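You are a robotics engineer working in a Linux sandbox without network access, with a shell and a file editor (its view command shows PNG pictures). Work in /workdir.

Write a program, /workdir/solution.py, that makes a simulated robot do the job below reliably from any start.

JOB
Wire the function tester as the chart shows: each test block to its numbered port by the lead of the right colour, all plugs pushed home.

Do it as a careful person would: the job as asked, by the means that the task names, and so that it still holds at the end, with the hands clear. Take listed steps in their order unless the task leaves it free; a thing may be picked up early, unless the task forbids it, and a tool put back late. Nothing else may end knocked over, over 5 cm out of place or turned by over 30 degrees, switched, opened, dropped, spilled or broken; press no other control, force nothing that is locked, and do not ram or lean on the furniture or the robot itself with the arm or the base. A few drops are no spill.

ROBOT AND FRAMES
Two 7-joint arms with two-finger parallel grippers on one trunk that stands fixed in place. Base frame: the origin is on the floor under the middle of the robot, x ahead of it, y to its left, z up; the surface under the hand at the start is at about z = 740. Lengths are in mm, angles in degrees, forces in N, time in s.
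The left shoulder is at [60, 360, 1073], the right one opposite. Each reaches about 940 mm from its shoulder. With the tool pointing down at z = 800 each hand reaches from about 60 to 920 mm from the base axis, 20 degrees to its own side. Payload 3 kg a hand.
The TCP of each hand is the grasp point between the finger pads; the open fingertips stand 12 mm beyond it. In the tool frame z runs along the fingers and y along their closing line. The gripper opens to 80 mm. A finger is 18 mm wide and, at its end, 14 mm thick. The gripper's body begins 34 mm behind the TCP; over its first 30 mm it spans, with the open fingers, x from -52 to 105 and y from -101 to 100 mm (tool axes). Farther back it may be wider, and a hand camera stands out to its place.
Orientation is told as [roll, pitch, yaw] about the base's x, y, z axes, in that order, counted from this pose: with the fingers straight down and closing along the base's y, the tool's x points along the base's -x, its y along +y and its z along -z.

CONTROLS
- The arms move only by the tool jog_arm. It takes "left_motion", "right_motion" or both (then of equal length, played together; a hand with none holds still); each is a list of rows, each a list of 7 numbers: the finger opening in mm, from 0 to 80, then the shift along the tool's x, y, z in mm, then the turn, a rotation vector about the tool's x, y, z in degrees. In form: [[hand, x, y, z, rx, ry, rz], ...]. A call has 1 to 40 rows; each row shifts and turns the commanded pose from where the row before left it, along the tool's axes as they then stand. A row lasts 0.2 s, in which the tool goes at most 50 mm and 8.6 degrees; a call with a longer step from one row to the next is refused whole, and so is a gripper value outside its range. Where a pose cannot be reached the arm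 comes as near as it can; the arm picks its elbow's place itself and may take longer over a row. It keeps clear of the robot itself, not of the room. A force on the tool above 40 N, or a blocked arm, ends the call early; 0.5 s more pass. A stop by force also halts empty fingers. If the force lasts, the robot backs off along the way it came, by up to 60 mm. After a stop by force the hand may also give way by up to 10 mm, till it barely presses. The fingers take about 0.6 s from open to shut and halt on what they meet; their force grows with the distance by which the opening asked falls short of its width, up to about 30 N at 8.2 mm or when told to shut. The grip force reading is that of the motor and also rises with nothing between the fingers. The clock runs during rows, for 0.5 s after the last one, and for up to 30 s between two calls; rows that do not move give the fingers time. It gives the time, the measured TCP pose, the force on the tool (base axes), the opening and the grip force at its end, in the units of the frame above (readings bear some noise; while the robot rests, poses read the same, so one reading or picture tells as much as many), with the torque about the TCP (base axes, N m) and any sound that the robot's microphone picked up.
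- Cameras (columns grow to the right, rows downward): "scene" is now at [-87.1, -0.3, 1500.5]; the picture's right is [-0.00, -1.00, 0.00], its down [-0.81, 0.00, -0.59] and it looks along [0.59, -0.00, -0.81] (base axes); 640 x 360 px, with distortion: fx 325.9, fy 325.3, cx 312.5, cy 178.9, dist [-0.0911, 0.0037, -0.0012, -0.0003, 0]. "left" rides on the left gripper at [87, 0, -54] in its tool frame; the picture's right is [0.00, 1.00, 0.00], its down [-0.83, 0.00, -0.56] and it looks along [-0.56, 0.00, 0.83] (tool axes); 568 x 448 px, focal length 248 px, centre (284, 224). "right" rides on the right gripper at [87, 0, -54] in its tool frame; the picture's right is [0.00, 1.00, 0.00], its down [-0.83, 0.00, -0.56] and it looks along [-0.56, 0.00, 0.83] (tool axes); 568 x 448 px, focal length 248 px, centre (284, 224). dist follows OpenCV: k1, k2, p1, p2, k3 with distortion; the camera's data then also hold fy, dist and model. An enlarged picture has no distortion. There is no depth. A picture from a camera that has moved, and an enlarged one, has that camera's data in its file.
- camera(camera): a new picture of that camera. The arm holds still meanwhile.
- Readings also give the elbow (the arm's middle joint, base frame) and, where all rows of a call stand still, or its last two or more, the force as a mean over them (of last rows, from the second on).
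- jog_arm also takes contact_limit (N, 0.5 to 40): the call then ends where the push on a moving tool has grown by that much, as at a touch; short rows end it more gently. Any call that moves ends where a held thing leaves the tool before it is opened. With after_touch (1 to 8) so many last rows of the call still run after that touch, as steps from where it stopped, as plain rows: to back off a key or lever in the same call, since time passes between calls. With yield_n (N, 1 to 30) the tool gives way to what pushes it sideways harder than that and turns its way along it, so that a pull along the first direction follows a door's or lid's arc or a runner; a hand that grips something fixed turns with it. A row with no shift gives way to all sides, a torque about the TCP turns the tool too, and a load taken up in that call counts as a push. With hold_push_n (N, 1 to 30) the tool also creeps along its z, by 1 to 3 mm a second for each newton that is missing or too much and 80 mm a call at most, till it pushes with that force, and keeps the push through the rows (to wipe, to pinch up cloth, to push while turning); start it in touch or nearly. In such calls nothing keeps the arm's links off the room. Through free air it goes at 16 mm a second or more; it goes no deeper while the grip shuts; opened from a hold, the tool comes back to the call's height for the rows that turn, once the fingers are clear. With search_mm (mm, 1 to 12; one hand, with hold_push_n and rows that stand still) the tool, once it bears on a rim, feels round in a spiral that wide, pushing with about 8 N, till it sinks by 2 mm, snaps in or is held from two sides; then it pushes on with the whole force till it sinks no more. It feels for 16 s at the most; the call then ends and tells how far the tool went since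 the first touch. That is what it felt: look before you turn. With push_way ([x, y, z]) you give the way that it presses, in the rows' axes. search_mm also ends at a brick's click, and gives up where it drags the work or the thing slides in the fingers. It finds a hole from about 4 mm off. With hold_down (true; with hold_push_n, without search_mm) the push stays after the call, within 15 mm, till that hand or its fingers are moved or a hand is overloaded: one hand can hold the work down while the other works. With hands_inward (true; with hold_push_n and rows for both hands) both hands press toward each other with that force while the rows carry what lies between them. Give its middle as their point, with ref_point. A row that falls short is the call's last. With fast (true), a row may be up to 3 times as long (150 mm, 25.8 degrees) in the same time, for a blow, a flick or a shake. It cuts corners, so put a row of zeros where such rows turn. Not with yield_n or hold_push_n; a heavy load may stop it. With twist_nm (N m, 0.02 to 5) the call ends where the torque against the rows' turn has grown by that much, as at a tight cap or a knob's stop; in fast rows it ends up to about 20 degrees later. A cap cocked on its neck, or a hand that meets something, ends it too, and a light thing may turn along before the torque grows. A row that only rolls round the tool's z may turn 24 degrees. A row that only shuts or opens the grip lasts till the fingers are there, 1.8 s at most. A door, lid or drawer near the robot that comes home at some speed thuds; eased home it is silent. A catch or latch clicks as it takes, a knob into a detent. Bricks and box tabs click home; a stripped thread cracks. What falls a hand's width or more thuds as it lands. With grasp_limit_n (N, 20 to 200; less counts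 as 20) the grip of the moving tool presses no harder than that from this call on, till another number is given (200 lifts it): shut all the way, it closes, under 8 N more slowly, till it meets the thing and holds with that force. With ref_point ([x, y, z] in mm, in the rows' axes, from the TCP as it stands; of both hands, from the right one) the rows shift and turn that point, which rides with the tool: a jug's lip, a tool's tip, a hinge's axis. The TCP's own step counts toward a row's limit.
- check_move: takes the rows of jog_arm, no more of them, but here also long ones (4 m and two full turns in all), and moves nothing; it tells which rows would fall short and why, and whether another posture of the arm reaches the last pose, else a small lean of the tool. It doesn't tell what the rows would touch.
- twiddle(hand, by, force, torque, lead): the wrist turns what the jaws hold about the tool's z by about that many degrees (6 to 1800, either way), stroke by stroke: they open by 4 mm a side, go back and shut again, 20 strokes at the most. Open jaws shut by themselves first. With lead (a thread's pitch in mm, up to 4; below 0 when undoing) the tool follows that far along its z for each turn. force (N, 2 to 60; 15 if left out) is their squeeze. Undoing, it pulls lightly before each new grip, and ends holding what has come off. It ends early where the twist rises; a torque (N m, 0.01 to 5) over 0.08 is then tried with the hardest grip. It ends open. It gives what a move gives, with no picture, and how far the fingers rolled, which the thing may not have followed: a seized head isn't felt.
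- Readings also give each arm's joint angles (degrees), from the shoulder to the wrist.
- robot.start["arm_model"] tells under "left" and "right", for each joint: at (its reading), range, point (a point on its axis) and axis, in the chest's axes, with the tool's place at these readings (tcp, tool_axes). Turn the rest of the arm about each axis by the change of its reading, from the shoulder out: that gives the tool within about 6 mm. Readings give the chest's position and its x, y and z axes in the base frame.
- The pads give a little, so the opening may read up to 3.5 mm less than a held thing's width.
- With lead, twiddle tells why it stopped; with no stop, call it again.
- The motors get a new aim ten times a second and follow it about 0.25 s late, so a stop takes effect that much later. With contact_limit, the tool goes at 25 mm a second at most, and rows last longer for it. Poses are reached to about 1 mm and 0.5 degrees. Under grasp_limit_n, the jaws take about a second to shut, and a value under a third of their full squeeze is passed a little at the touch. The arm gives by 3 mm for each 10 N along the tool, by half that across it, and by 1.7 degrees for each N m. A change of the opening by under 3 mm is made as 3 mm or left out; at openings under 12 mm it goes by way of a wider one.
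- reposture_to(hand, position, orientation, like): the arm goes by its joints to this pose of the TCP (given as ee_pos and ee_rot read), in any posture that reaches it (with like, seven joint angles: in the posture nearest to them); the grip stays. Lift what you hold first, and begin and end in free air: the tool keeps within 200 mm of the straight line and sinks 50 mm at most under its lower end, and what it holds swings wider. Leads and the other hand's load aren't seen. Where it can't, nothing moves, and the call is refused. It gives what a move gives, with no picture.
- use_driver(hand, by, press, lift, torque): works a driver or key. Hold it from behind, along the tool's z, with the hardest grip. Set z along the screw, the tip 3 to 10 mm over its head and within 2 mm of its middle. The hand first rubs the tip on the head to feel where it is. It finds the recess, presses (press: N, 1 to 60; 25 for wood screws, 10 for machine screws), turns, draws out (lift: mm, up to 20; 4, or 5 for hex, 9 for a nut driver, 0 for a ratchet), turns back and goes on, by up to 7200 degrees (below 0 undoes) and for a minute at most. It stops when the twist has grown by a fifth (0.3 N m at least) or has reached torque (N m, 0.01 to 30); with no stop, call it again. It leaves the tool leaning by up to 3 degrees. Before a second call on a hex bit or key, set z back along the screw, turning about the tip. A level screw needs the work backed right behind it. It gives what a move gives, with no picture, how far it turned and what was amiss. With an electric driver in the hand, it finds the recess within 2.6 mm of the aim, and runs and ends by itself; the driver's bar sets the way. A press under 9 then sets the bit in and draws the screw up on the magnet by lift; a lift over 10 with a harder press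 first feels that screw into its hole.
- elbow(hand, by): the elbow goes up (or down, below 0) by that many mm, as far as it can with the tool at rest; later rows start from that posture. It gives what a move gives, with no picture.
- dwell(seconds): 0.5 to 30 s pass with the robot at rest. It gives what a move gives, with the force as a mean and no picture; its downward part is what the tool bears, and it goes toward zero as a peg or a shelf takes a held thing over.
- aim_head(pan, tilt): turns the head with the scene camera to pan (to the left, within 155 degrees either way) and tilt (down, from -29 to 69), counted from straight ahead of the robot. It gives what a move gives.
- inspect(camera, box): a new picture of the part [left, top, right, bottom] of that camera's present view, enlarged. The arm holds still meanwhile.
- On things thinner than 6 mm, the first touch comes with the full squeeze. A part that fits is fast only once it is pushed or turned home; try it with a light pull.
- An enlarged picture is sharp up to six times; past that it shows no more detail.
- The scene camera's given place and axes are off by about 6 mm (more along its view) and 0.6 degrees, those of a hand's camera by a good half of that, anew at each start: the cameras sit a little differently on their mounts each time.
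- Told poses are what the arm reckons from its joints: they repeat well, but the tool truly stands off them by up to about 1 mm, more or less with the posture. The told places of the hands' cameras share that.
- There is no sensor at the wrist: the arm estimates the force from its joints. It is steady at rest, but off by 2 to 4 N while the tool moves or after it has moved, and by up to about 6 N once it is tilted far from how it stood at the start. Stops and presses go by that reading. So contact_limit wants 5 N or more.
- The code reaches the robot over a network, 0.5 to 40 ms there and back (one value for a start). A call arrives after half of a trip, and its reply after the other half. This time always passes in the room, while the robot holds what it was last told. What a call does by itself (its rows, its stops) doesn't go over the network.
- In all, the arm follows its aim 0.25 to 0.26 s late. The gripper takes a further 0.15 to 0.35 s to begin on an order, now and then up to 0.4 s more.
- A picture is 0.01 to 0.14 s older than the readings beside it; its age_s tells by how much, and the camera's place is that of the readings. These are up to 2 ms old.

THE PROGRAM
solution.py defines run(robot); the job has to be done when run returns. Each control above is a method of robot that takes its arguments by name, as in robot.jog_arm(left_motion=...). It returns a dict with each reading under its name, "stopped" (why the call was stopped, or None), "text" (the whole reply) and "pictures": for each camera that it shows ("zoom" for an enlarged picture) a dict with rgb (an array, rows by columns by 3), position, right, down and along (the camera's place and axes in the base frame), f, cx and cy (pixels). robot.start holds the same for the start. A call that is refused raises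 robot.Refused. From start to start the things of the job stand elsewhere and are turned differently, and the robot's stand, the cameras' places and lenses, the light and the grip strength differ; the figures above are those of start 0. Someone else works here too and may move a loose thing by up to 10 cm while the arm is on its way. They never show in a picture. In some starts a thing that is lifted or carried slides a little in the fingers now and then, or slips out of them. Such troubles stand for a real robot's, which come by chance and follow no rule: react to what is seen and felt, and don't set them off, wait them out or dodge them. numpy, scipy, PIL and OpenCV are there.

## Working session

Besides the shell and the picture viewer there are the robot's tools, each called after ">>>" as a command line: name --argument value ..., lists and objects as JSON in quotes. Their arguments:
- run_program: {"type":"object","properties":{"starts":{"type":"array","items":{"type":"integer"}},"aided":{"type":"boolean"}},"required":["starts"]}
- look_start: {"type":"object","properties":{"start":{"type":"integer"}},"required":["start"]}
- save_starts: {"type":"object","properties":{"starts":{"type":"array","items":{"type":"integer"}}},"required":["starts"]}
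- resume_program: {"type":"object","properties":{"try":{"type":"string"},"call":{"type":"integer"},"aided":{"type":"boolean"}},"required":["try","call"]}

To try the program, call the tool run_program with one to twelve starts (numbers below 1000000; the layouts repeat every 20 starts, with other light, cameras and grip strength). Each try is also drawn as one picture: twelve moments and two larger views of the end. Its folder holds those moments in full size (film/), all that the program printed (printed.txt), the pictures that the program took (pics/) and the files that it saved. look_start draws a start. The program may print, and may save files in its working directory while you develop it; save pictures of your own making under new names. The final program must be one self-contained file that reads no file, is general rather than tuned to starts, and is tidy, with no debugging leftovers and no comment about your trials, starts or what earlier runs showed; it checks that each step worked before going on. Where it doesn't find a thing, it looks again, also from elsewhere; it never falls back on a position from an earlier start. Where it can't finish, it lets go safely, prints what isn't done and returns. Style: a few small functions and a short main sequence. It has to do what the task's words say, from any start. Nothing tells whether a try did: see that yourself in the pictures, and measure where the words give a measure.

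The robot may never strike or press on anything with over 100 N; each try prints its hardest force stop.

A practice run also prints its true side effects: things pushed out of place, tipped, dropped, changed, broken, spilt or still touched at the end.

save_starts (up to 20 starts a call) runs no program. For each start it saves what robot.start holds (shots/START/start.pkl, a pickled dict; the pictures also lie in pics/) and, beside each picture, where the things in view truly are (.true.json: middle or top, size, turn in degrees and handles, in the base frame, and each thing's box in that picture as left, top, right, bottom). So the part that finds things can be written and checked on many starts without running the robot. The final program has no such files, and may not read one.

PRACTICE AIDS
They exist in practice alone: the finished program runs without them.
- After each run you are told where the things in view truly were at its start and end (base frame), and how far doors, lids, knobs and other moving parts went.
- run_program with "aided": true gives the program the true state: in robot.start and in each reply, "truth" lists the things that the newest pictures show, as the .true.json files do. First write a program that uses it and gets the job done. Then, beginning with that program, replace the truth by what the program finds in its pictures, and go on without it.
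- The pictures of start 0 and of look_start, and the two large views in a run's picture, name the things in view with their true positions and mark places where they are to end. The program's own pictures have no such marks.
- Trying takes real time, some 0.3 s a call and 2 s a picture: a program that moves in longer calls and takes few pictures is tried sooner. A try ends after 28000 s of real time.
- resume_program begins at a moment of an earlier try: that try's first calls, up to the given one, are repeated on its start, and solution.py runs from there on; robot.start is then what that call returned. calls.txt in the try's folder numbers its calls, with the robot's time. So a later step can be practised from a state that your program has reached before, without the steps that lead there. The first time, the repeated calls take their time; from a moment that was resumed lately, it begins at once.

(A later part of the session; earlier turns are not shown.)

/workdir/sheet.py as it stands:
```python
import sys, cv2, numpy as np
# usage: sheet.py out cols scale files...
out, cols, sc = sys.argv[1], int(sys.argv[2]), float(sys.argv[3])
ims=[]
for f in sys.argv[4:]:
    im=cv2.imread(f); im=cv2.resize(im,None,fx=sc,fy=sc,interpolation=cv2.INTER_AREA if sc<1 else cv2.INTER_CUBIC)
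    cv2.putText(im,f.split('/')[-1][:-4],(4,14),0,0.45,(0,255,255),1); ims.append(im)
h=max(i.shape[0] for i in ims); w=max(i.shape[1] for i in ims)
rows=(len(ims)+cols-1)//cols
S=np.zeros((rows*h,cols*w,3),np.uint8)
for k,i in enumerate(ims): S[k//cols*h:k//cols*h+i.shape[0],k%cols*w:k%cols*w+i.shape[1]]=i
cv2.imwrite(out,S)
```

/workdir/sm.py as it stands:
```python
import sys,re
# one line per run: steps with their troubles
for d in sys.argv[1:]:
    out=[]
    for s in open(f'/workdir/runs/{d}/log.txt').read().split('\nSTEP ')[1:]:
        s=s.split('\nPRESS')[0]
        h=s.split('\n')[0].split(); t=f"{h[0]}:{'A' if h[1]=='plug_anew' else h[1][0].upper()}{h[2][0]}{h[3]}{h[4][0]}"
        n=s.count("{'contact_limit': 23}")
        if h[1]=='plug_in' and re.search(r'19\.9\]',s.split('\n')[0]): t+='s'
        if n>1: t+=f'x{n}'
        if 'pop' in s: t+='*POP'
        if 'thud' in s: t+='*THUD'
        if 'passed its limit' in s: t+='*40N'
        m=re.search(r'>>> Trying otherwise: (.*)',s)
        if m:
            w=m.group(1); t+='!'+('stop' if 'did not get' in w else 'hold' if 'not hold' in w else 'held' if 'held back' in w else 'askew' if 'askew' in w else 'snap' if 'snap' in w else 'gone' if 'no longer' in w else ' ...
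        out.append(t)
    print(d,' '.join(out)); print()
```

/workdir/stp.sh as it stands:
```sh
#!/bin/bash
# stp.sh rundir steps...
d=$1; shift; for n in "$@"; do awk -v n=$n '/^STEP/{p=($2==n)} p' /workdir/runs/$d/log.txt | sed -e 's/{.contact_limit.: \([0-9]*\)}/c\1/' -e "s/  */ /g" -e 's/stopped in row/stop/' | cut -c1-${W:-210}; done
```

>>> run_program --starts '[600,602,603,604,605,607,609,611,612,615,616,619]' --aided true

```text
start 600: the program ran to its end; ended at 1025 s after 521 calls; force stops 0; side effects: none; picture: runs/023_start600/film.png
truly, at the start (base frame, mm): red lead middle [459.0, 39.0, 743.0]; red plug middle [466.0, 315.0, 747.0], turned -91.0 degrees; red plug middle [447.0, -236.0, 747.0], turned -99.0 degrees; blue lead middle [281.0, 70.0, 743.0]; blue plug middle [282.0, 346.0, 747.0], turned -89.0 degrees; blue plug middle [284.0, -206.0, 747.0], turned -84.0 degrees; yellow lead middle [505.0, 115.0, 743.0]; yellow plug middle [512.0, 301.0, 747.0], turned -103.0 degrees; yellow plug middle [494.0, -70.0, 747.0], turned -81.0 degrees; green lead middle [424.0, -154.0, 743.0]; green plug middle [439.0, 61.0, 747.0], turned 80.0 degrees; green plug middle [411.0, -370.0, 747.0], turned -134.0 degrees; white lead middle [375.0, 10.0, 743.0]; white plug middle [336.0, 232.0, 747.0], turned 103.0 degrees; white plug middle [409.0, -213.0, 747.0], turned 96.0 degrees; wiring chart middle [782.0, 126.0, 906.0], turned -86.0 degrees
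truly, at the end (base frame, mm): red lead middle [390.0, 233.0, 757.0]; red plug middle [508.0, 65.0, 780.0], turned 105.0 degrees; red plug middle [508.0, 405.0, 780.0], turned 91.0 degrees; blue lead middle [390.0, 148.0, 758.0]; blue plug middle [508.0, -25.0, 780.0], turned 90.0 degrees; blue plug middle [508.0, 310.0, 780.0], turned -164.0 degrees; yellow lead middle [412.0, 158.0, 765.0]; yellow plug middle [508.0, 110.0, 780.0], turned 91.0 degrees; yellow plug middle [508.0, 215.0, 780.0], turned -154.0 degrees; green lead middle [406.0, -89.0, 759.0]; green plug middle [508.0, 20.0, 780.0], turned -123.0 degrees; green plug middle [508.0, -195.0, 780.0], turned 82.0 degrees; white lead middle [405.0, -190.0, 758.0]; white plug middle [508.0, -70.0, 780.0], turned 62.0 degrees; white plug middle [508.0, -310.0, 780.0], turned 121.0 degrees
All leads are plugged in as the chart shows.

start 602: the program ran to its end; ended at 1041 s after 573 calls; force stops 0; side effects: none; picture: runs/023_start602/film.png
truly, at the start (base frame, mm): red lead middle [421.0, -88.0, 743.0]; red plug middle [404.0, 187.0, 747.0], turned -86.0 degrees; red plug middle [433.0, -364.0, 747.0], turned -94.0 degrees; blue lead middle [281.0, 104.0, 743.0]; blue plug middle [282.0, 380.0, 747.0], turned -89.0 degrees; blue plug middle [285.0, -172.0, 747.0], turned -84.0 degrees; yellow lead middle [456.0, 12.0, 743.0]; yellow plug middle [460.0, 198.0, 747.0], turned -102.0 degrees; yellow plug middle [448.0, -174.0, 747.0], turned -80.0 degrees; green lead middle [320.0, 13.0, 743.0]; green plug middle [302.0, 228.0, 747.0], turned -84.0 degrees; green plug middle [344.0, -202.0, 747.0], turned -89.0 degrees; white lead middle [378.0, -18.0, 743.0]; white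 plug middle [364.0, 207.0, 747.0], turned -87.0 degrees; white plug middle [388.0, -244.0, 747.0], turned -80.0 degrees; stickers carton middle [823.0, 453.0, 845.0], turned -91.0 degrees
truly, at the end (base frame, mm): red lead middle [449.0, 224.0, 761.0]; red plug middle [508.0, 355.0, 780.0], turned 90.0 degrees; red plug middle [508.0, 15.0, 780.0], turned 38.0 degrees; blue lead middle [390.0, 101.0, 757.0]; blue plug middle [508.0, -75.0, 780.0], turned 90.0 degrees; blue plug middle [508.0, 260.0, 780.0], turned -165.0 degrees; yellow lead middle [413.0, 121.0, 760.0]; yellow plug middle [508.0, 165.0, 779.0], turned -90.0 degrees; yellow plug middle [508.0, 60.0, 779.0], turned -172.0 degrees; green lead middle [407.0, -139.0, 759.0]; green plug middle [508.0, -245.0, 780.0], turned -19.0 degrees; green plug middle [508.0, -30.0, 780.0], turned 143.0 degrees; white lead middle [405.0, -239.0, 757.0]; white plug middle [508.0, -120.0, 780.0], turned -31.0 degrees; white plug middle [508.0, -360.0, 780.0], turned -172.0 degrees
All leads are plugged in as the chart shows.

start 603: the program ran to its end; ended at 1489 s after 733 calls; force stops 0; side effects: none; picture: runs/023_start603/film.png
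truly, at the start (base frame, mm): red lead middle [498.0, -49.0, 743.0]; red plug middle [494.0, 227.0, 747.0], turned -89.0 degrees; red plug middle [497.0, -325.0, 747.0], turned -97.0 degrees; blue lead middle [363.0, 55.0, 743.0]; blue plug middle [321.0, 327.0, 747.0], turned -80.0 degrees; blue plug middle [410.0, -217.0, 747.0], turned -75.0 degrees; yellow lead middle [445.0, -33.0, 743.0]; yellow plug middle [441.0, 153.0, 747.0], turned -99.0 degrees; yellow plug middle [447.0, -219.0, 747.0], turned -77.0 degrees; green lead middle [336.0, -98.0, 744.0]; green plug middle [326.0, 117.0, 747.0], turned -106.0 degrees; green plug middle [358.0, -312.0, 747.0], turned -85.0 degrees; white lead middle [325.0, 0.0, 743.0]; white plug middle [350.0, 224.0, 747.0], turned -93.0 degrees; white plug middle [306.0, -223.0, 747.0], turned -87.0 degrees; wiring chart middle [770.0, 103.0, 906.0], turned -93.0 degrees
truly, at the end (base frame, mm): red lead middle [399.0, 215.0, 759.0]; red plug middle [508.0, 405.0, 780.0], turned -90.0 degrees; red plug middle [508.0, 65.0, 780.0], turned -102.0 degrees; blue lead middle [391.0, 135.0, 758.0]; blue plug middle [508.0, -25.0, 780.0], turned -82.0 degrees; blue plug middle [508.0, 310.0, 780.0], turned 90.0 degrees; yellow lead middle [414.0, 159.0, 759.0]; yellow plug middle [508.0, 215.0, 780.0], turned 22.0 degrees; yellow plug middle [508.0, 110.0, 780.0], turned -89.0 degrees; green lead middle [407.0, -81.0, 760.0]; green plug middle [508.0, 20.0, 780.0], turned 1.0 degrees; green plug middle [508.0, -195.0, 780.0], turned -90.0 degrees; white lead middle [434.0, -172.0, 767.0]; white plug middle [508.0, -310.0, 780.0], turned 156.0 degrees; white plug middle [508.0, -70.0, 780.0], turned -177.0 degrees
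All leads are plugged in as the chart shows.

start 604: the program ran to its end; ended at 982 s after 515 calls; force stops 0; side effects: none; picture: runs/023_start604/film.png
truly, at the start (base frame, mm): red lead middle [525.0, 22.0, 743.0]; red plug middle [497.0, 296.0, 747.0], turned -84.0 degrees; red plug middle [548.0, -253.0, 747.0], turned -93.0 degrees; blue lead middle [385.0, 72.0, 743.0]; blue plug middle [428.0, 344.0, 747.0], turned -97.0 degrees; blue plug middle [347.0, -201.0, 747.0], turned -92.0 degrees; yellow lead middle [488.0, -20.0, 743.0]; yellow plug middle [492.0, 165.0, 747.0], turned -103.0 degrees; yellow plug middle [480.0, -206.0, 747.0], turned -80.0 degrees; green lead middle [426.0, -190.0, 743.0]; green plug middle [448.0, 25.0, 747.0], turned -95.0 degrees; green plug middle [408.0, -405.0, 747.0], turned -99.0 degrees; white lead middle [515.0, -85.0, 743.0]; white plug middle [526.0, 140.0, 748.0], turned -96.0 degrees; white plug middle [501.0, -311.0, 747.0], turned -88.0 degrees; wiring chart middle [838.0, -75.0, 906.0], turned -92.0 degrees
truly, at the end (base frame, mm): red lead middle [444.0, 184.0, 756.0]; red plug middle [558.0, 15.0, 780.0], turned 68.0 degrees; red plug middle [558.0, 355.0, 780.0], turned 90.0 degrees; blue lead middle [439.0, 99.0, 758.0]; blue plug middle [558.0, 260.0, 780.0], turned 65.0 degrees; blue plug middle [558.0, -75.0, 780.0], turned -90.0 degrees; yellow lead middle [463.0, 111.0, 760.0]; yellow plug middle [558.0, 165.0, 780.0], turned 37.0 degrees; yellow plug middle [558.0, 60.0, 780.0], turned -130.0 degrees; green lead middle [456.0, -137.0, 762.0]; green plug middle [558.0, -245.0, 780.0], turned -62.0 degrees; green plug middle [558.0, -30.0, 780.0], turned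 -154.0 degrees; white lead middle [456.0, -233.0, 759.0]; white plug middle [558.0, -120.0, 780.0], turned 167.0 degrees; white plug middle [558.0, -360.0, 780.0], turned 143.0 degrees
All leads are plugged in as the chart shows.

start 605: the program ran to its end; ended at 1230 s after 763 calls; force stops 0; side effects: none; picture: runs/023_start605/film.png
truly, at the start (base frame, mm): red lead middle [559.0, -32.0, 744.0]; red plug middle [574.0, 241.0, 747.0], turned -116.0 degrees; red plug middle [525.0, -305.0, 747.0], turned -91.0 degrees; blue lead middle [436.0, 41.0, 743.0]; blue plug middle [455.0, 316.0, 747.0], turned -93.0 degrees; blue plug middle [421.0, -234.0, 747.0], turned -88.0 degrees; yellow lead middle [626.0, 107.0, 743.0]; yellow plug middle [638.0, 293.0, 747.0], turned -104.0 degrees; yellow plug middle [611.0, -78.0, 747.0], turned -82.0 degrees; green lead middle [470.0, -9.0, 743.0]; green plug middle [464.0, 207.0, 747.0], turned -88.0 degrees; green plug middle [481.0, -224.0, 747.0], turned -92.0 degrees; white lead middle [577.0, 32.0, 743.0]; white plug middle [532.0, 252.0, 747.0], turned -48.0 degrees; white plug middle [583.0, -191.0, 747.0], turned -68.0 degrees
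truly, at the end (base frame, mm): red lead middle [548.0, 220.0, 757.0]; red plug middle [658.0, 405.0, 780.0], turned -90.0 degrees; red plug middle [658.0, 65.0, 780.0], turned -89.0 degrees; blue lead middle [540.0, 147.0, 756.0]; blue plug middle [658.0, 310.0, 780.0], turned -36.0 degrees; blue plug middle [658.0, -25.0, 780.0], turned -90.0 degrees; yellow lead middle [563.0, 155.0, 760.0]; yellow plug middle [658.0, 215.0, 780.0], turned -10.0 degrees; yellow plug middle [658.0, 110.0, 780.0], turned -127.0 degrees; green lead middle [557.0, -86.0, 758.0]; green plug middle [658.0, 20.0, 780.0], turned 49.0 degrees; green plug middle [658.0, -195.0, 779.0], turned -166.0 degrees; white lead middle [612.0, -154.0, 764.0]; white plug middle [658.0, -70.0, 780.0], turned -90.0 degrees; white plug middle [658.0, -310.0, 780.0], turned -90.0 degrees
All leads are plugged in as the chart shows.

start 607: the program ran to its end; ended at 970 s after 484 calls; force stops 0; side effects: none; picture: runs/023_start607/film.png
truly, at the start (base frame, mm): red lead middle [512.0, -74.0, 743.0]; red plug middle [498.0, 201.0, 747.0], turned -87.0 degrees; red plug middle [522.0, -350.0, 747.0], turned -95.0 degrees; blue lead middle [396.0, -88.0, 743.0]; blue plug middle [430.0, 186.0, 747.0], turned -96.0 degrees; blue plug middle [367.0, -362.0, 747.0], turned -91.0 degrees; yellow lead middle [556.0, -24.0, 743.0]; yellow plug middle [568.0, 162.0, 747.0], turned -105.0 degrees; yellow plug middle [540.0, -209.0, 747.0], turned -82.0 degrees; green lead middle [443.0, -223.0, 743.0]; green plug middle [433.0, -8.0, 747.0], turned -86.0 degrees; green plug middle [458.0, -439.0, 747.0], turned -91.0 degrees; white lead middle [471.0, -59.0, 743.0]; white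 plug middle [464.0, 166.0, 747.0], turned -89.0 degrees; white plug middle [474.0, -285.0, 747.0], turned -82.0 degrees
truly, at the end (base frame, mm): red lead middle [490.0, 132.0, 758.0]; red plug middle [608.0, -35.0, 780.0], turned 67.0 degrees; red plug middle [608.0, 305.0, 780.0], turned 90.0 degrees; blue lead middle [489.0, 47.0, 758.0]; blue plug middle [608.0, 210.0, 780.0], turned 104.0 degrees; blue plug middle [608.0, -125.0, 780.0], turned -90.0 degrees; yellow lead middle [513.0, 58.0, 760.0]; yellow plug middle [608.0, 115.0, 780.0], turned -90.0 degrees; yellow plug middle [608.0, 10.0, 780.0], turned 83.0 degrees; green lead middle [507.0, -186.0, 759.0]; green plug middle [608.0, -295.0, 780.0], turned -75.0 degrees; green plug middle [608.0, -80.0, 780.0], turned -110.0 degrees; white lead middle [505.0, -287.0, 757.0]; white plug middle [608.0, -410.0, 780.0], turned -173.0 degrees; white plug middle [608.0, -170.0, 780.0], turned 158.0 degrees
All leads are plugged in as the chart shows.

start 609: the program ran to its end; ended at 1186 s after 664 calls; force stops 0; side effects: none; picture: runs/023_start609/film.png
truly, at the start (base frame, mm): red lead middle [460.0, -1.0, 743.0]; red plug middle [421.0, 272.0, 747.0], turned 25.0 degrees; red plug middle [490.0, -275.0, 747.0], turned 124.0 degrees; blue lead middle [293.0, -30.0, 743.0]; blue plug middle [288.0, 246.0, 747.0], turned -83.0 degrees; blue plug middle [302.0, -306.0, 747.0], turned -74.0 degrees; yellow lead middle [466.0, 124.0, 745.0]; yellow plug middle [477.0, 310.0, 747.0], turned -142.0 degrees; yellow plug middle [452.0, -61.0, 748.0], turned -83.0 degrees; green lead middle [321.0, -19.0, 743.0]; green plug middle [334.0, 197.0, 747.0], turned -91.0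 degrees; green plug middle [318.0, -234.0, 747.0], turned -69.0 degrees; white lead middle [341.0, 64.0, 744.0]; white plug middle [371.0, 288.0, 747.0], turned 82.0 degrees; white plug middle [311.0, -160.0, 748.0], turned -96.0 degrees; wiring chart middle [784.0, 194.0, 906.0], turned -83.0 degrees
truly, at the end (base frame, mm): red lead middle [392.0, 275.0, 761.0]; red plug middle [508.0, 115.0, 780.0], turned 169.0 degrees; red plug middle [508.0, 455.0, 780.0], turned 90.0 degrees; blue lead middle [390.0, 187.0, 758.0]; blue plug middle [508.0, 25.0, 780.0], turned 82.0 degrees; blue plug middle [508.0, 360.0, 780.0], turned 106.0 degrees; yellow lead middle [419.0, 196.0, 772.0]; yellow plug middle [508.0, 265.0, 780.0], turned 90.0 degrees; yellow plug middle [508.0, 160.0, 780.0], turned 90.0 degrees; green lead middle [407.0, -35.0, 759.0]; green plug middle [508.0, -145.0, 780.0], turned -49.0 degrees; green plug middle [508.0, 70.0, 779.0], turned -180.0 degrees; white lead middle [406.0, -135.0, 756.0]; white plug middle [508.0, -20.0, 780.0], turned -17.0 degrees; white plug middle [508.0, -260.0, 780.0], turned 152.0 degrees
All leads are plugged in as the chart shows.

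start 611: the program ran to its end; ended at 1282 s after 668 calls; force stops 0; side effects: none; picture: runs/023_start611/film.png
truly, at the start (base frame, mm): red lead middle [456.0, 271.0, 743.0]; red plug middle [413.0, 543.0, 747.0], turned -84.0 degrees; red plug middle [496.0, -1.0, 747.0], turned -83.0 degrees; blue lead middle [363.0, 96.0, 743.0]; blue plug middle [306.0, 365.0, 747.0], turned -71.0 degrees; blue plug middle [426.0, -172.0, 747.0], turned -73.0 degrees; yellow lead middle [452.0, 140.0, 743.0]; yellow plug middle [464.0, 323.0, 747.0], turned 47.0 degrees; yellow plug middle [462.0, -45.0, 747.0], turned -91.0 degrees; green lead middle [316.0, 73.0, 743.0]; green plug middle [332.0, 288.0, 747.0], turned -81.0 degrees; green plug middle [307.0, -143.0, 747.0], turned -144.0 degrees; white lead middle [434.0, 52.0, 743.0]; white plug middle [388.0, 273.0, 747.0], turned -81.0 degrees; white plug middle [479.0, -169.0, 747.0], turned -74.0 degrees; wiring chart middle [786.0, 125.0, 906.0], turned -83.0 degrees
truly, at the end (base frame, mm): red lead middle [399.0, 317.0, 755.0]; red plug middle [508.0, 505.0, 780.0], turned -69.0 degrees; red plug middle [508.0, 165.0, 779.0], turned -90.0 degrees; blue lead middle [393.0, 227.0, 759.0]; blue plug middle [508.0, 75.0, 780.0], turned 44.0 degrees; blue plug middle [508.0, 410.0, 780.0], turned 90.0 degrees; yellow lead middle [411.0, 275.0, 766.0]; yellow plug middle [508.0, 210.0, 780.0], turned 90.0 degrees; yellow plug middle [508.0, 315.0, 780.0], turned -176.0 degrees; green lead middle [407.0, 16.0, 759.0]; green plug middle [508.0, -95.0, 780.0], turned 90.0 degrees; green plug middle [508.0, 120.0, 780.0], turned 144.0 degrees; white lead middle [405.0, -82.0, 761.0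]; white plug middle [508.0, -210.0, 780.0], turned 177.0 degrees; white plug middle [508.0, 30.0, 780.0], turned 90.0 degrees
All leads are plugged in as the chart shows.

start 612: the program ran to its end; ended at 917 s after 468 calls; force stops 0; side effects: none; picture: runs/023_start612/film.png
truly, at the start (base frame, mm): red lead middle [481.0, 130.0, 744.0]; red plug middle [420.0, 399.0, 747.0], turned -62.0 degrees; red plug middle [543.0, -138.0, 747.0], turned -91.0 degrees; blue lead middle [421.0, -18.0, 743.0]; blue plug middle [373.0, 253.0, 747.0], turned -70.0 degrees; blue plug middle [468.0, -289.0, 747.0], turned 77.0 degrees; yellow lead middle [520.0, 116.0, 744.0]; yellow plug middle [529.0, 301.0, 747.0], turned -106.0 degrees; yellow plug middle [508.0, -69.0, 748.0], turned -93.0 degrees; green lead middle [449.0, 56.0, 744.0]; green plug middle [495.0, 266.0, 747.0], turned -69.0 degrees; green plug middle [375.0, -145.0, 747.0], turned -133.0 degrees; white lead middle [403.0, -45.0, 744.0]; white plug middle [400.0, 181.0, 748.0], turned -84.0 degrees; white plug middle [398.0, -270.0, 747.0], turned -83.0 degrees; wiring chart middle [820.0, 89.0, 906.0], turned -93.0 degrees
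truly, at the end (base frame, mm): red lead middle [441.0, 227.0, 759.0]; red plug middle [558.0, 65.0, 780.0], turned 82.0 degrees; red plug middle [558.0, 405.0, 780.0], turned 90.0 degrees; blue lead middle [439.0, 148.0, 758.0]; blue plug middle [558.0, 310.0, 780.0], turned 49.0 degrees; blue plug middle [558.0, -25.0, 780.0], turned -90.0 degrees; yellow lead middle [466.0, 157.0, 758.0]; yellow plug middle [558.0, 215.0, 780.0], turned -52.0 degrees; yellow plug middle [558.0, 110.0, 779.0], turned 151.0 degrees; green lead middle [457.0, -86.0, 758.0]; green plug middle [558.0, 20.0, 780.0], turned -172.0 degrees; green plug middle [558.0, -195.0, 780.0], turned 109.0 degrees; white lead middle [455.0, -189.0, 758.0]; white plug middle [558.0, -70.0, 780.0], turned 65.0 degrees; white plug middle [558.0, -310.0, 780.0], turned -164.0 degrees
All leads are plugged in as the chart shows.

start 615: the program ran to its end; ended at 1049 s after 572 calls; force stops 0; side effects: none; picture: runs/023_start615/film.png
truly, at the start (base frame, mm): red lead middle [453.0, 68.0, 743.0]; red plug middle [480.0, 342.0, 747.0], turned -95.0 degrees; red plug middle [421.0, -206.0, 747.0], turned -103.0 degrees; blue lead middle [285.0, 36.0, 743.0]; blue plug middle [294.0, 312.0, 747.0], turned 89.0 degrees; blue plug middle [286.0, -240.0, 747.0], turned 88.0 degrees; yellow lead middle [474.0, 84.0, 743.0]; yellow plug middle [492.0, 268.0, 747.0], turned -106.0 degrees; yellow plug middle [453.0, -101.0, 747.0], turned -84.0 degrees; green lead middle [308.0, 26.0, 743.0]; green plug middle [304.0, 242.0, 747.0], turned 159.0 degrees; green plug middle [318.0, -189.0, 747.0], turned -75.0 degrees; white lead middle [332.0, 112.0, 744.0]; white plug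 middle [356.0, 337.0, 747.0], turned -103.0 degrees; white plug middle [302.0, -111.0, 748.0], turned -98.0 degrees; stickers carton middle [823.0, 553.0, 845.0], turned -91.0 degrees
truly, at the end (base frame, mm): red lead middle [392.0, 284.0, 757.0]; red plug middle [508.0, 115.0, 780.0], turned 90.0 degrees; red plug middle [508.0, 455.0, 780.0], turned 141.0 degrees; blue lead middle [390.0, 200.0, 758.0]; blue plug middle [508.0, 25.0, 780.0], turned 90.0 degrees; blue plug middle [508.0, 360.0, 780.0], turned -111.0 degrees; yellow lead middle [412.0, 208.0, 762.0]; yellow plug middle [508.0, 160.0, 780.0], turned 13.0 degrees; yellow plug middle [508.0, 265.0, 780.0], turned -14.0 degrees; green lead middle [407.0, -38.0, 760.0]; green plug middle [508.0, 70.0, 780.0], turned 90.0 degrees; green plug middle [508.0, -145.0, 780.0], turned 90.0 degrees; white lead middle [405.0, -141.0, 757.0]; white plug middle [508.0, -20.0, 779.0], turned -5.0 degrees; white plug middle [508.0, -260.0, 780.0], turned 140.0 degrees
All leads are plugged in as the chart shows.

start 616: the program ran to its end; ended at 1035 s after 551 calls; force stops 0; side effects: none; picture: runs/023_start616/film.png
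truly, at the start (base frame, mm): red lead middle [535.0, -2.0, 743.0]; red plug middle [539.0, 274.0, 747.0], turned -91.0 degrees; red plug middle [526.0, -278.0, 747.0], turned -97.0 degrees; blue lead middle [354.0, 110.0, 743.0]; blue plug middle [392.0, 383.0, 747.0], turned -96.0 degrees; blue plug middle [321.0, -164.0, 747.0], turned -91.0 degrees; yellow lead middle [529.0, -2.0, 745.0]; yellow plug middle [500.0, 181.0, 747.0], turned 139.0 degrees; yellow plug middle [579.0, -181.0, 747.0], turned -67.0 degrees; green lead middle [375.0, -83.0, 743.0]; green plug middle [369.0, 133.0, 747.0], turned -88.0 degrees; green plug middle [384.0, -299.0, 747.0], turned -92.0 degrees; white lead middle [490.0, -154.0, 743.0]; white plug middle [496.0, 72.0, 747.0], turned 81.0 degrees; white plug middle [477.0, -379.0, 747.0], turned 76.0 degrees; wiring chart middle [833.0, -17.0, 906.0], turned -89.0 degrees
truly, at the end (base frame, mm): red lead middle [442.0, 193.0, 756.0]; red plug middle [558.0, 15.0, 780.0], turned 90.0 degrees; red plug middle [558.0, 355.0, 780.0], turned 2.0 degrees; blue lead middle [440.0, 99.0, 758.0]; blue plug middle [558.0, -75.0, 780.0], turned 90.0 degrees; blue plug middle [558.0, 260.0, 780.0], turned 36.0 degrees; yellow lead middle [463.0, 112.0, 760.0]; yellow plug middle [558.0, 165.0, 780.0], turned 112.0 degrees; yellow plug middle [558.0, 60.0, 780.0], turned -46.0 degrees; green lead middle [456.0, -142.0, 761.0]; green plug middle [558.0, -245.0, 780.0], turned 165.0 degrees; green plug middle [558.0, -30.0, 780.0], turned 90.0 degrees; white lead middle [454.0, -244.0, 759.0]; white plug middle [558.0, -120.0, 780.0], turned -90.0 degrees; white plug middle [558.0, -360.0, 780.0], turned 121.0 degrees
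All leads are plugged in as the chart shows.

start 619: the program ran to its end; ended at 1067 s after 591 calls; force stops 0; side effects: none; picture: runs/023_start619/film.png
truly, at the start (base frame, mm): red lead middle [517.0, 7.0, 743.0]; red plug middle [501.0, 282.0, 747.0], turned -86.0 degrees; red plug middle [527.0, -269.0, 747.0], turned -94.0 degrees; blue lead middle [341.0, 49.0, 743.0]; blue plug middle [374.0, 322.0, 747.0], turned -95.0 degrees; blue plug middle [314.0, -226.0, 747.0], turned -90.0 degrees; yellow lead middle [555.0, -1.0, 743.0]; yellow plug middle [543.0, 185.0, 747.0], turned -97.0 degrees; yellow plug middle [564.0, -186.0, 747.0], turned -75.0 degrees; green lead middle [450.0, -101.0, 743.0]; green plug middle [445.0, 115.0, 747.0], turned -88.0 degrees; green plug middle [459.0, -316.0, 747.0], turned -92.0 degrees; white lead middle [407.0, -23.0, 743.0]; white plug middle [409.0, 202.0, 747.0], turned -91.0 degrees; white plug middle [401.0, -249.0, 747.0], turned -84.0 degrees; wiring chart middle [810.0, 18.0, 906.0], turned -90.0 degrees
truly, at the end (base frame, mm): red lead middle [444.0, 223.0, 757.0]; red plug middle [558.0, 405.0, 780.0], turned -174.0 degrees; red plug middle [558.0, 65.0, 780.0], turned -153.0 degrees; blue lead middle [440.0, 146.0, 756.0]; blue plug middle [558.0, 310.0, 780.0], turned 41.0 degrees; blue plug middle [558.0, -25.0, 780.0], turned -90.0 degrees; yellow lead middle [463.0, 162.0, 759.0]; yellow plug middle [558.0, 215.0, 780.0], turned -9.0 degrees; yellow plug middle [558.0, 110.0, 779.0], turned -158.0 degrees; green lead middle [456.0, -87.0, 758.0]; green plug middle [558.0, 20.0, 780.0], turned 1.0 degrees; green plug middle [558.0, -195.0, 780.0], turned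 122.0 degrees; white lead middle [455.0, -191.0, 759.0]; white plug middle [558.0, -70.0, 780.0], turned -95.0 degrees; white plug middle [558.0, -310.0, 780.0], turned 85.0 degrees
All leads are plugged in as the chart shows.
```

```bash
cd /workdir && python3 sm.py $(cd runs; ls -d 023_*) | grep -v '^$'; grep -c thud runs/023_*/log.txt; grep -h "heard" runs/023_*/log.txt | sed -E 's/.*heard: ([a-z ,]*).*/\1/' | sort | uniq -c; grep -c "^PRESS" runs/023_*/log.txt
```

```text
023_start600 1:Ry-l 2:Ly-r 3:Lr-r 4:Pr4l 5:Pr0l 6:Py2ls 7:Py3ls 8:Pw9rs 9:Pw7rs 10:Pg8r 11:Pg5l 12:Pb1l 13:Pb6r
023_start602 1:Ly-l 2:Py3ls 3:Py2r 4:Lr-l!held 5:Pr0l 6:Lr-r!rest 7:Rr-l 8:Lr-l 9:Pr4rs 10:Pw9r 11:Pw7rs 12:Pg8rs 13:Pg5r 14:Pb1ls 15:Pb6l
023_start603 1:Rr-r 2:Ly-l 3:Lr-l 4:Pr4l 5:Pr0l 6:Py2l 7:Py3rs!rest 8:Py3ls 9:Pg5rs 10:Pg8l 11:Pw9rsx3 12:Aw9r*POP 13:Lw-l!rest 14:Lw-l!rest 15:Aw9l*POP 16:Pw7r 17:Pb1ls 18:Ab1l*POP 19:Ab1l*POP*THUD!held 20:Pb1rs 21:Pb6l
023_start604 1:Lw-r 2:Ly-r 3:Lr-l 4:Pw9r 5:Pw7rs 6:Pr4l 7:Pr0l 8:Py3rs 9:Py2l 10:Pg5r 11:Pg8r 12:Pb1l 13:Pb6r
023_start605 1:Ry-l 2:Ly-l 3:Py2l 4:Py3l 5:Lr-r 6:Lr-r 7:Lr-r 8:Lr-r 9:Pg8rs 10:Pg5l 11:Lr-r 12:Lr-r 13:Lr-r 14:Lr-r 15:Pr0ls!rest 16:Pr0ls 17:Pr4l 18:Lw-r 19:Pw9rs 20:Pw7r 21:Pb1ls 22:Pb6ls
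023_start607 1:Ly-r 2:Py3rs 3:Py2l 4:Pr4l 5:Pr0l 6:Pw7rs 7:Lw-r 8:Pw9r 9:Pg5r 10:Pg8rs 11:Pb1ls 12:Pb6r
023_start609 1:Ly-r 2:Ly-l 3:Lr-l 4:Pr4l 5:Pr0l 6:Pb1l 7:Ly-l!held 8:Ly-r 9:Pb6r 10:Pw7rs 11:Pw9r 12:Ly-l!hold 13:Py2rsx5 14:Py3ls!free 15:Ly-l!rest 16:Py3rs 17:Pg5r 18:Pg8rs
023_start611 1:Ly-r 2:Lr-l 3:Py2ls 4:Py3ls!rest 5:Py3ls!rest 6:Ay2r*POP 7:Ay2r*POP 8:Pw9l 9:Pw7ls!rest 10:Pw7ls 11:Pr0l 12:Pr4rs 13:Pg5l 14:Ly-l 15:Py3r 16:Pg8l 17:Lb-r 18:Pb6l 19:Pb1l
023_start612 1:Ly-r 2:Pr4l 3:Pr0l 4:Py2ls 5:Py3ls 6:Pg8rs 7:Pg5l 8:Pw9r 9:Pw7r 10:Pb1ls 11:Pb6r
023_start615 1:Ry-l 2:Ry-l 3:Ry-l 4:Lr-r 5:Ly-r 6:Py2rs 7:Py3ls 8:Pr0l 9:Pr4ls 10:Pw9rs 11:Pw7l 12:Pg8rs!free 13:Pg8rs 14:Pg5l 15:Pb1l 16:Pb6r
023_start616 1:Lw-r 2:Ry-l 3:Rr-r 4:Ly-l 5:Lr-r 6:Py2l 7:Py3ls 8:Pr0l 9:Pr4r 10:Pw9r 11:Pw7rs 12:Pg8ls 13:Pg5l 14:Pb1l 15:Pb6r
023_start619 1:Ry-l 2:Ry-r 3:Ry-l 4:Ry-r 5:Lr-r 6:Ly-l 7:Py2lsx6 8:Py3ls 9:Pg8r 10:Pg5ls 11:Pr0l 12:Pr4ls 13:Pw9r 14:Pw7r 15:Pb1ls 16:Pb6ls
runs/023_start600/log.txt:0
runs/023_start602/log.txt:0
runs/023_start603/log.txt:1
runs/023_start604/log.txt:0
runs/023_start605/log.txt:0
runs/023_start607/log.txt:0
runs/023_start609/log.txt:0
runs/023_start611/log.txt:0
runs/023_start612/log.txt:0
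runs/023_start615/log.txt:0
runs/023_start616/log.txt:0
runs/023_start619/log.txt:0
      6 pop 
    126 snap 
      1 thud 
runs/023_start600/log.txt:10
runs/023_start602/log.txt:10
runs/023_start603/log.txt:10
runs/023_start604/log.txt:10
runs/023_start605/log.txt:10
runs/023_start607/log.txt:10
runs/023_start609/log.txt:10
runs/023_start611/log.txt:10
runs/023_start612/log.txt:10
runs/023_start615/log.txt:10
runs/023_start616/log.txt:10
runs/023_start619/log.txt:10
```

View /workdir/runs/023_start605/film.png

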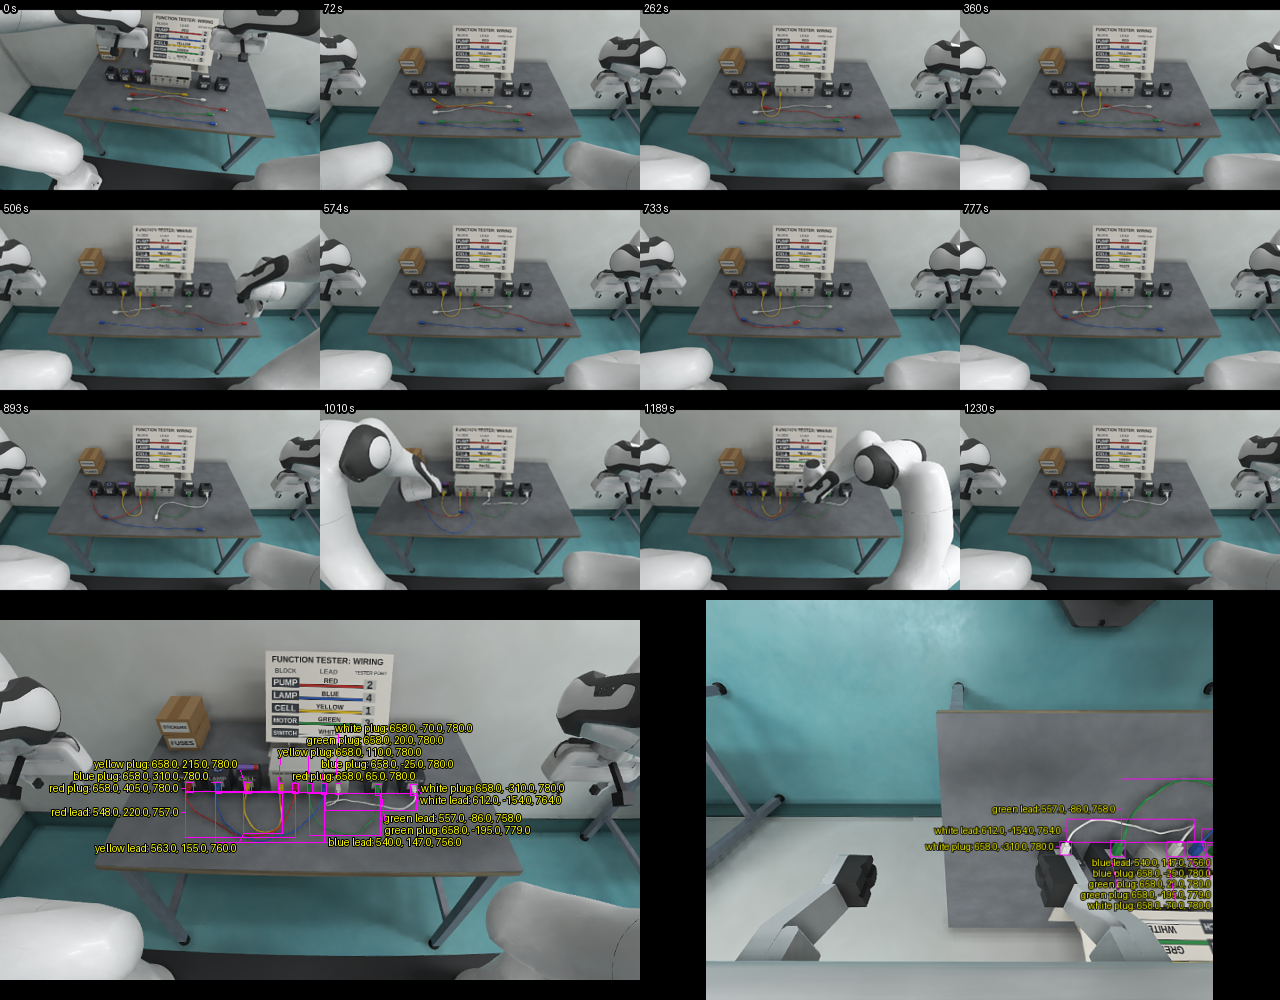

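```bash
cd /workdir && cat ms.sh; ./ms.sh 023_start603 11 22 0.62 2; W=190 ./stp.sh 023_start603 19
```

```text
#!/bin/bash
# ms.sh rundir first last [scale cols]
cd /workdir; f=""; for i in $(seq -w $(printf %02d $2) $(printf %02d $3)); do [ -f runs/$1/m$i.jpg ] && f="$f runs/$1/m$i.jpg"; done; [ $3 -ge 90 ] && f="$f runs/$1/end.jpg"; python3 sheet.py tmp/a.png ${5:-3} ${4:-0.5} $f
STEP 19 plug_anew blue 1 left cost 691 open 28 [504.3 310.3 48. ] 0 15.0 -> [504.3 310.3 48. ] 0 L 555 gap 17 1.2s
 1149s l 18 [477.4 359.1 187.4] 39 12 w 27.7 F [-0.4 -0.1 -0.5] [ 20 -10 -21 157 -25 26 -119] 
 1151s l 7 [503.7 309.1 90.6] 0 15 w 27.7 F [-0.7 -2.4 0.7] [ 20 12 -10 155 10 -1 -180] 
 1153s l 2 c7 [505.1 311. 47.6] 0 15 w 27.7 F [ 0.3 -0.6 0.5] [ 12 21 -2 153 9 -9 -180] 
 1155s l 3 [504.9 310.5 47.5] 0 15 w 14.2 F [ 0.2 -1.3 0.6] [ 12 21 -2 153 9 -9 -180] HELD b 3.1 -0.5 -7.5 t90
 1155s l 1 [479.3 310.1 48.1] 0 15 w 14.2 F [ 0.5 -0.4 -0.8] [ 12 19 -2 157 9 -11 -179] heard: pop HELD b 3.7 -0.1 -7.1 t90
 1158s l 5 c7 [495.5 299.4 50.6] 1 16 w 14.2 F [ 0. -0.5 -0.5] [ 19 20 -14 154 -18 -11 -153] stop 1 (left hand): changed by as much as was aske HELD b 3.5 -0.5 -7.6 t91
 1166s l 5 c7 [374.3 310.6 195.4] 0 15 w 14.2 F [ 0.1 -1.7 -1.9] [ 47 -45 -53 173 -64 38 -128] HELD b 2.7 -0.6 -7.4 t90
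 1167s l 1 c7 [374.4 310.2 195.1] 0 15 w 14.2 F [ 0.5 -1.6 -1.8] [ 47 -45 -53 173 -64 38 -127] HELD b 3.6 -0.2 -7.1 t90
 1167s l 1 c7 [374.4 310.2 195.1] 0 15 w 14.2 F [ 0.5 -1.6 -1.8] [ 47 -45 -53 173 -64 38 -127] HELD b 3.6 -0.2 -7.1 t90
 1168s l 3 c7 [374.4 310.2 195.1] 0 15 w 14.2 F [ 0.5 -1.6 -1.8] [ 47 -45 -53 173 -64 38 -127] HELD b 3.6 -0.2 -7.1 t90
 1169s l 5 c7 [374.4 310.2 195.1] 0 15 w 14.2 F [ 0.5 -1.6 -1.7] [ 47 -45 -53 173 -64 38 -127] HELD b 3.6 -0.2 -7.1 t90
>>> Trying otherwise: the left hand is held back.
 1170s l 3 [374.4 310.2 195.1] 0 15 w 28.3 F [ 0.4 -1.6 -1.5] [ 47 -45 -53 173 -64 38 -127] heard: thud 
 1171s l 2 [374.5 310.1 220.7] 0 15 w 28.3 F [ 0.2 -0.7 -0.9] [ 46 -51 -49 173 -59 45 -130] 
 1173s l 3 [373.9 309.9 220.8] 0 15 w 79.6 F [ 0.2 -0.6 -0.5] [ 46 -51 -49 173 -59 45 -130] 
 1174s l 1 [374. 309.7 220.8] 0 15 w 79.6 F [ 0.3 -1.1 -0.9] [ 46 -51 -49 173 -59 45 -131] 
 1178s l 18 [378.4 480.3 294.1] 134 4 w 79.6 F [-0.9 -2. 0.3] [ 18 -41 -35 155 -28 65 -42] 
 1180s l 6 [379.2 541. 320.2] 180 0 w 79.6 F [-1. -1.6 0.2] [ 6 -37 -33 150 -22 64 -10] 
 empty [1, 6] GAPS {0: 13.3, 2: 13.3, 3: 13.2, 4: 13.2, 5: 13.2, 7: 13.2, 8: 13.2, 9: 13.2}
 unreach left [374. 354. 760.]21 [374. 354. 940.]21 [ 398. 97. 1325.]-0 [ 364. -131. 1325.]-0 [431. 310. 830.]-0 [504. 310. 788.]-0 left hand would fall short: row 7, 8, 9, 10 (row 7: joint 
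```

View /workdir/tmp/a.png

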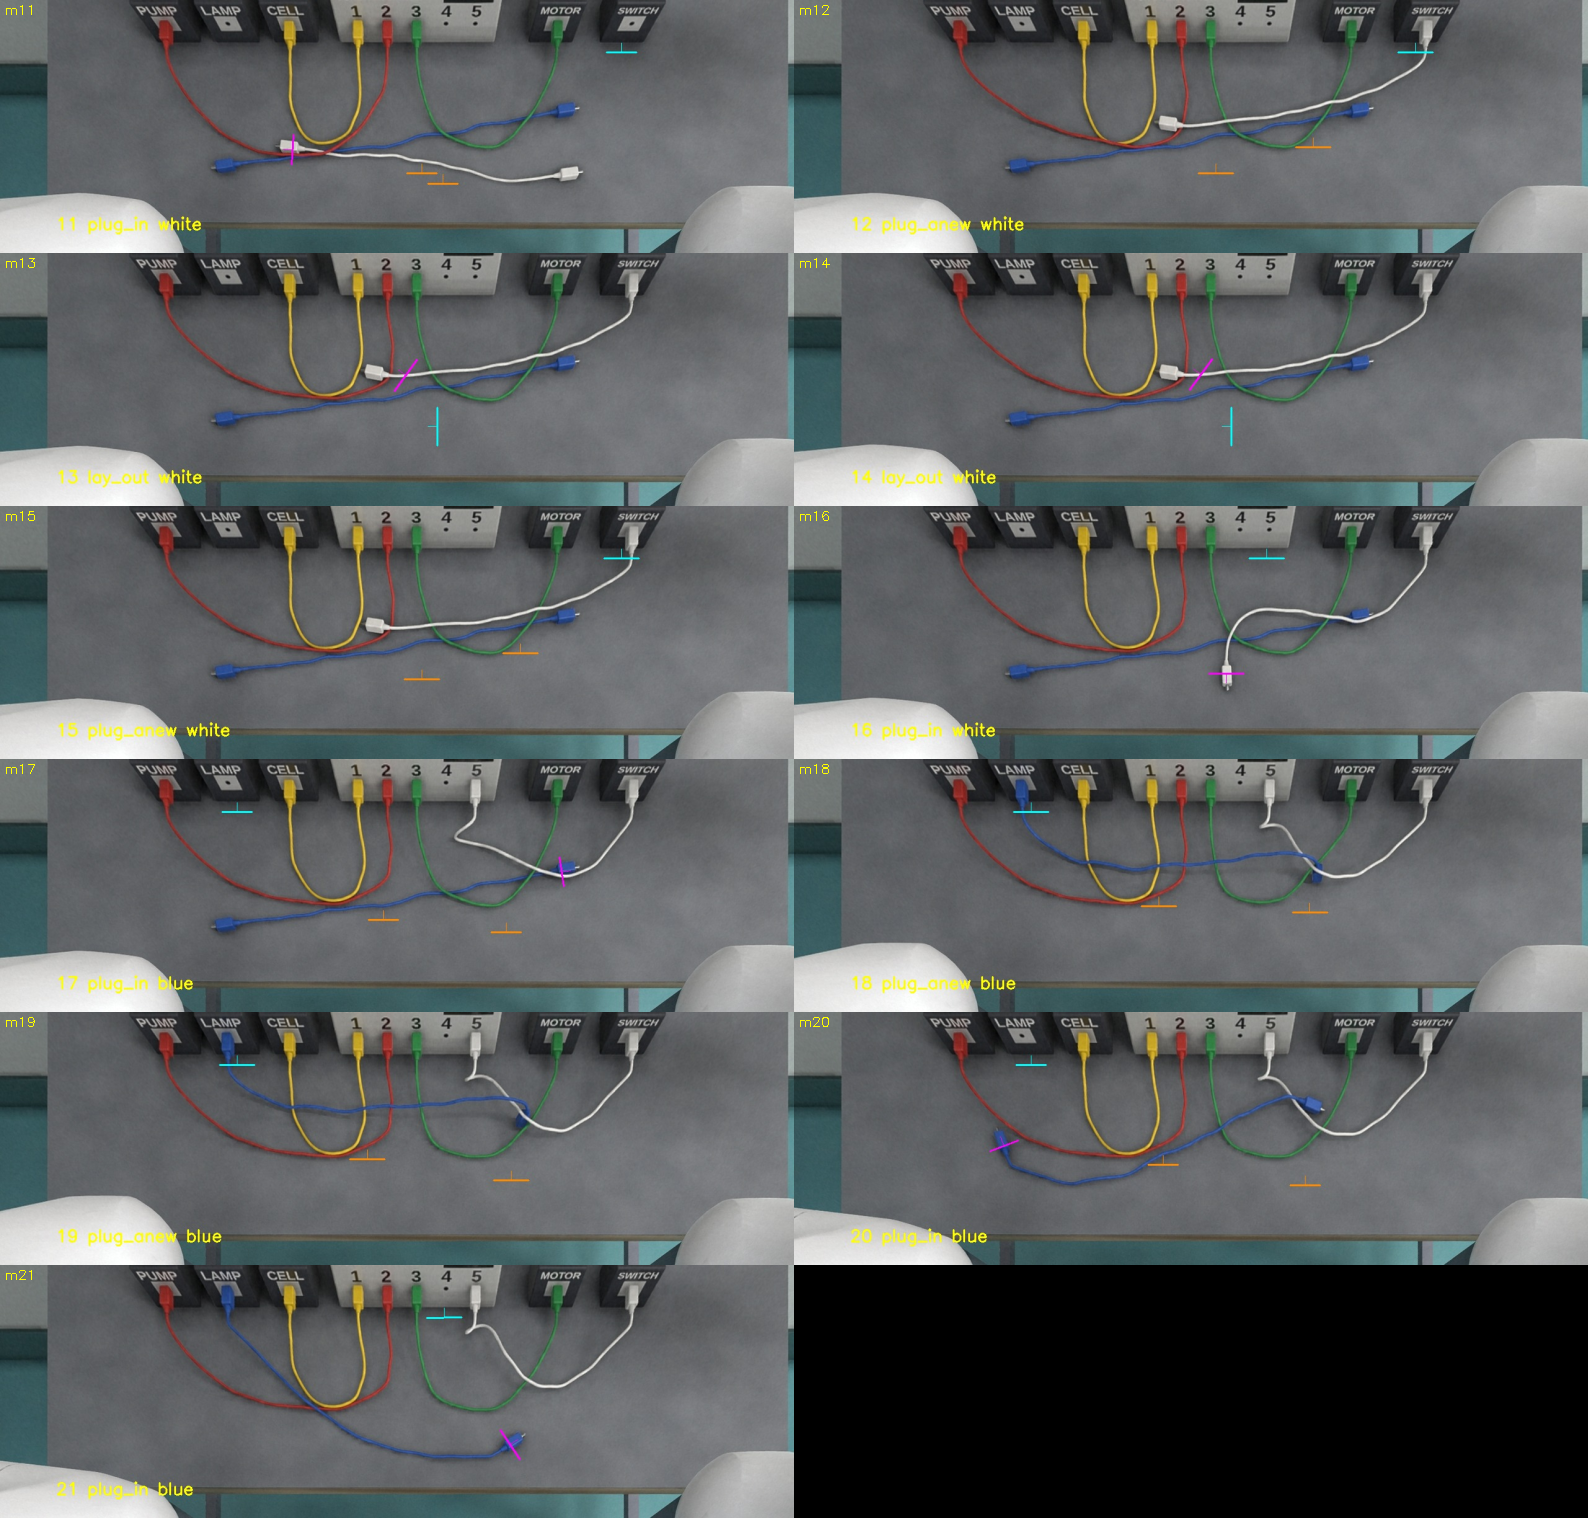

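```bash
cd /workdir && cat t_dbg.py maps.py | head -70
```

```text
import sys
from maps import *
np.set_printoptions(precision=0,suppress=True,linewidth=200)
b,t=load(sys.argv[1]); H=hands(); print(b.seated)
for c in m.COLOURS:
    for e in b.ends(t,c):
        cl=t.clearances(c,[x[0].course for o in m.COLOURS if o!=c and (x:=b.ends(t,o))]); print(c,e.plug and (e.plug.point,round(e.plug.heading),round(b.wall.gap(e.plug.point))),len(e.course)*5)
        for k in (m.plugging_steps,m.laying_steps,m.raking_steps,m.replugging_steps):
            for h in H:
                for s in list(k(b,t,cl,e,h))[:2]: print('   ',s.action.__name__,h.side,round(s.cost),s.opening,s.pose.point,round(s.pose.heading),s.socket,*[p.point for p in s.path[1:]])
import pickle, numpy as np, types
from fake import module
m = module()
W={'red':[0,4],'blue':[1,6],'yellow':[2,3],'green':[5,8],'white':[7,9]}
def load(f):
    d = pickle.load(open(f, 'rb')); wall = m.Wall(d['sockets'])
    sheet = m.plan_sheet(m.at_height(wall.middle - 136 * wall.inward, m.CORD / 2), wall.heading, (1280, 408))
    valid = np.unpackbits(d['valid'])[:1280 * 408].reshape(408, 1280).astype(bool)
    b = m.Bench(wall, W, [0,1,2,8,9], [3,4,5,6,7]); b.seated = set(d['seated'])
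    return b, m.Map(sheet, np.float32(d['rgb']), valid, d['eye'], wall)
def hands():
    rob = types.SimpleNamespace(start=pickle.load(open('shots/0/start.pkl','rb')))
    m.Hand.reaches = lambda *a: True
    return [m.Hand(rob, s) for s in m.SIDES]
```

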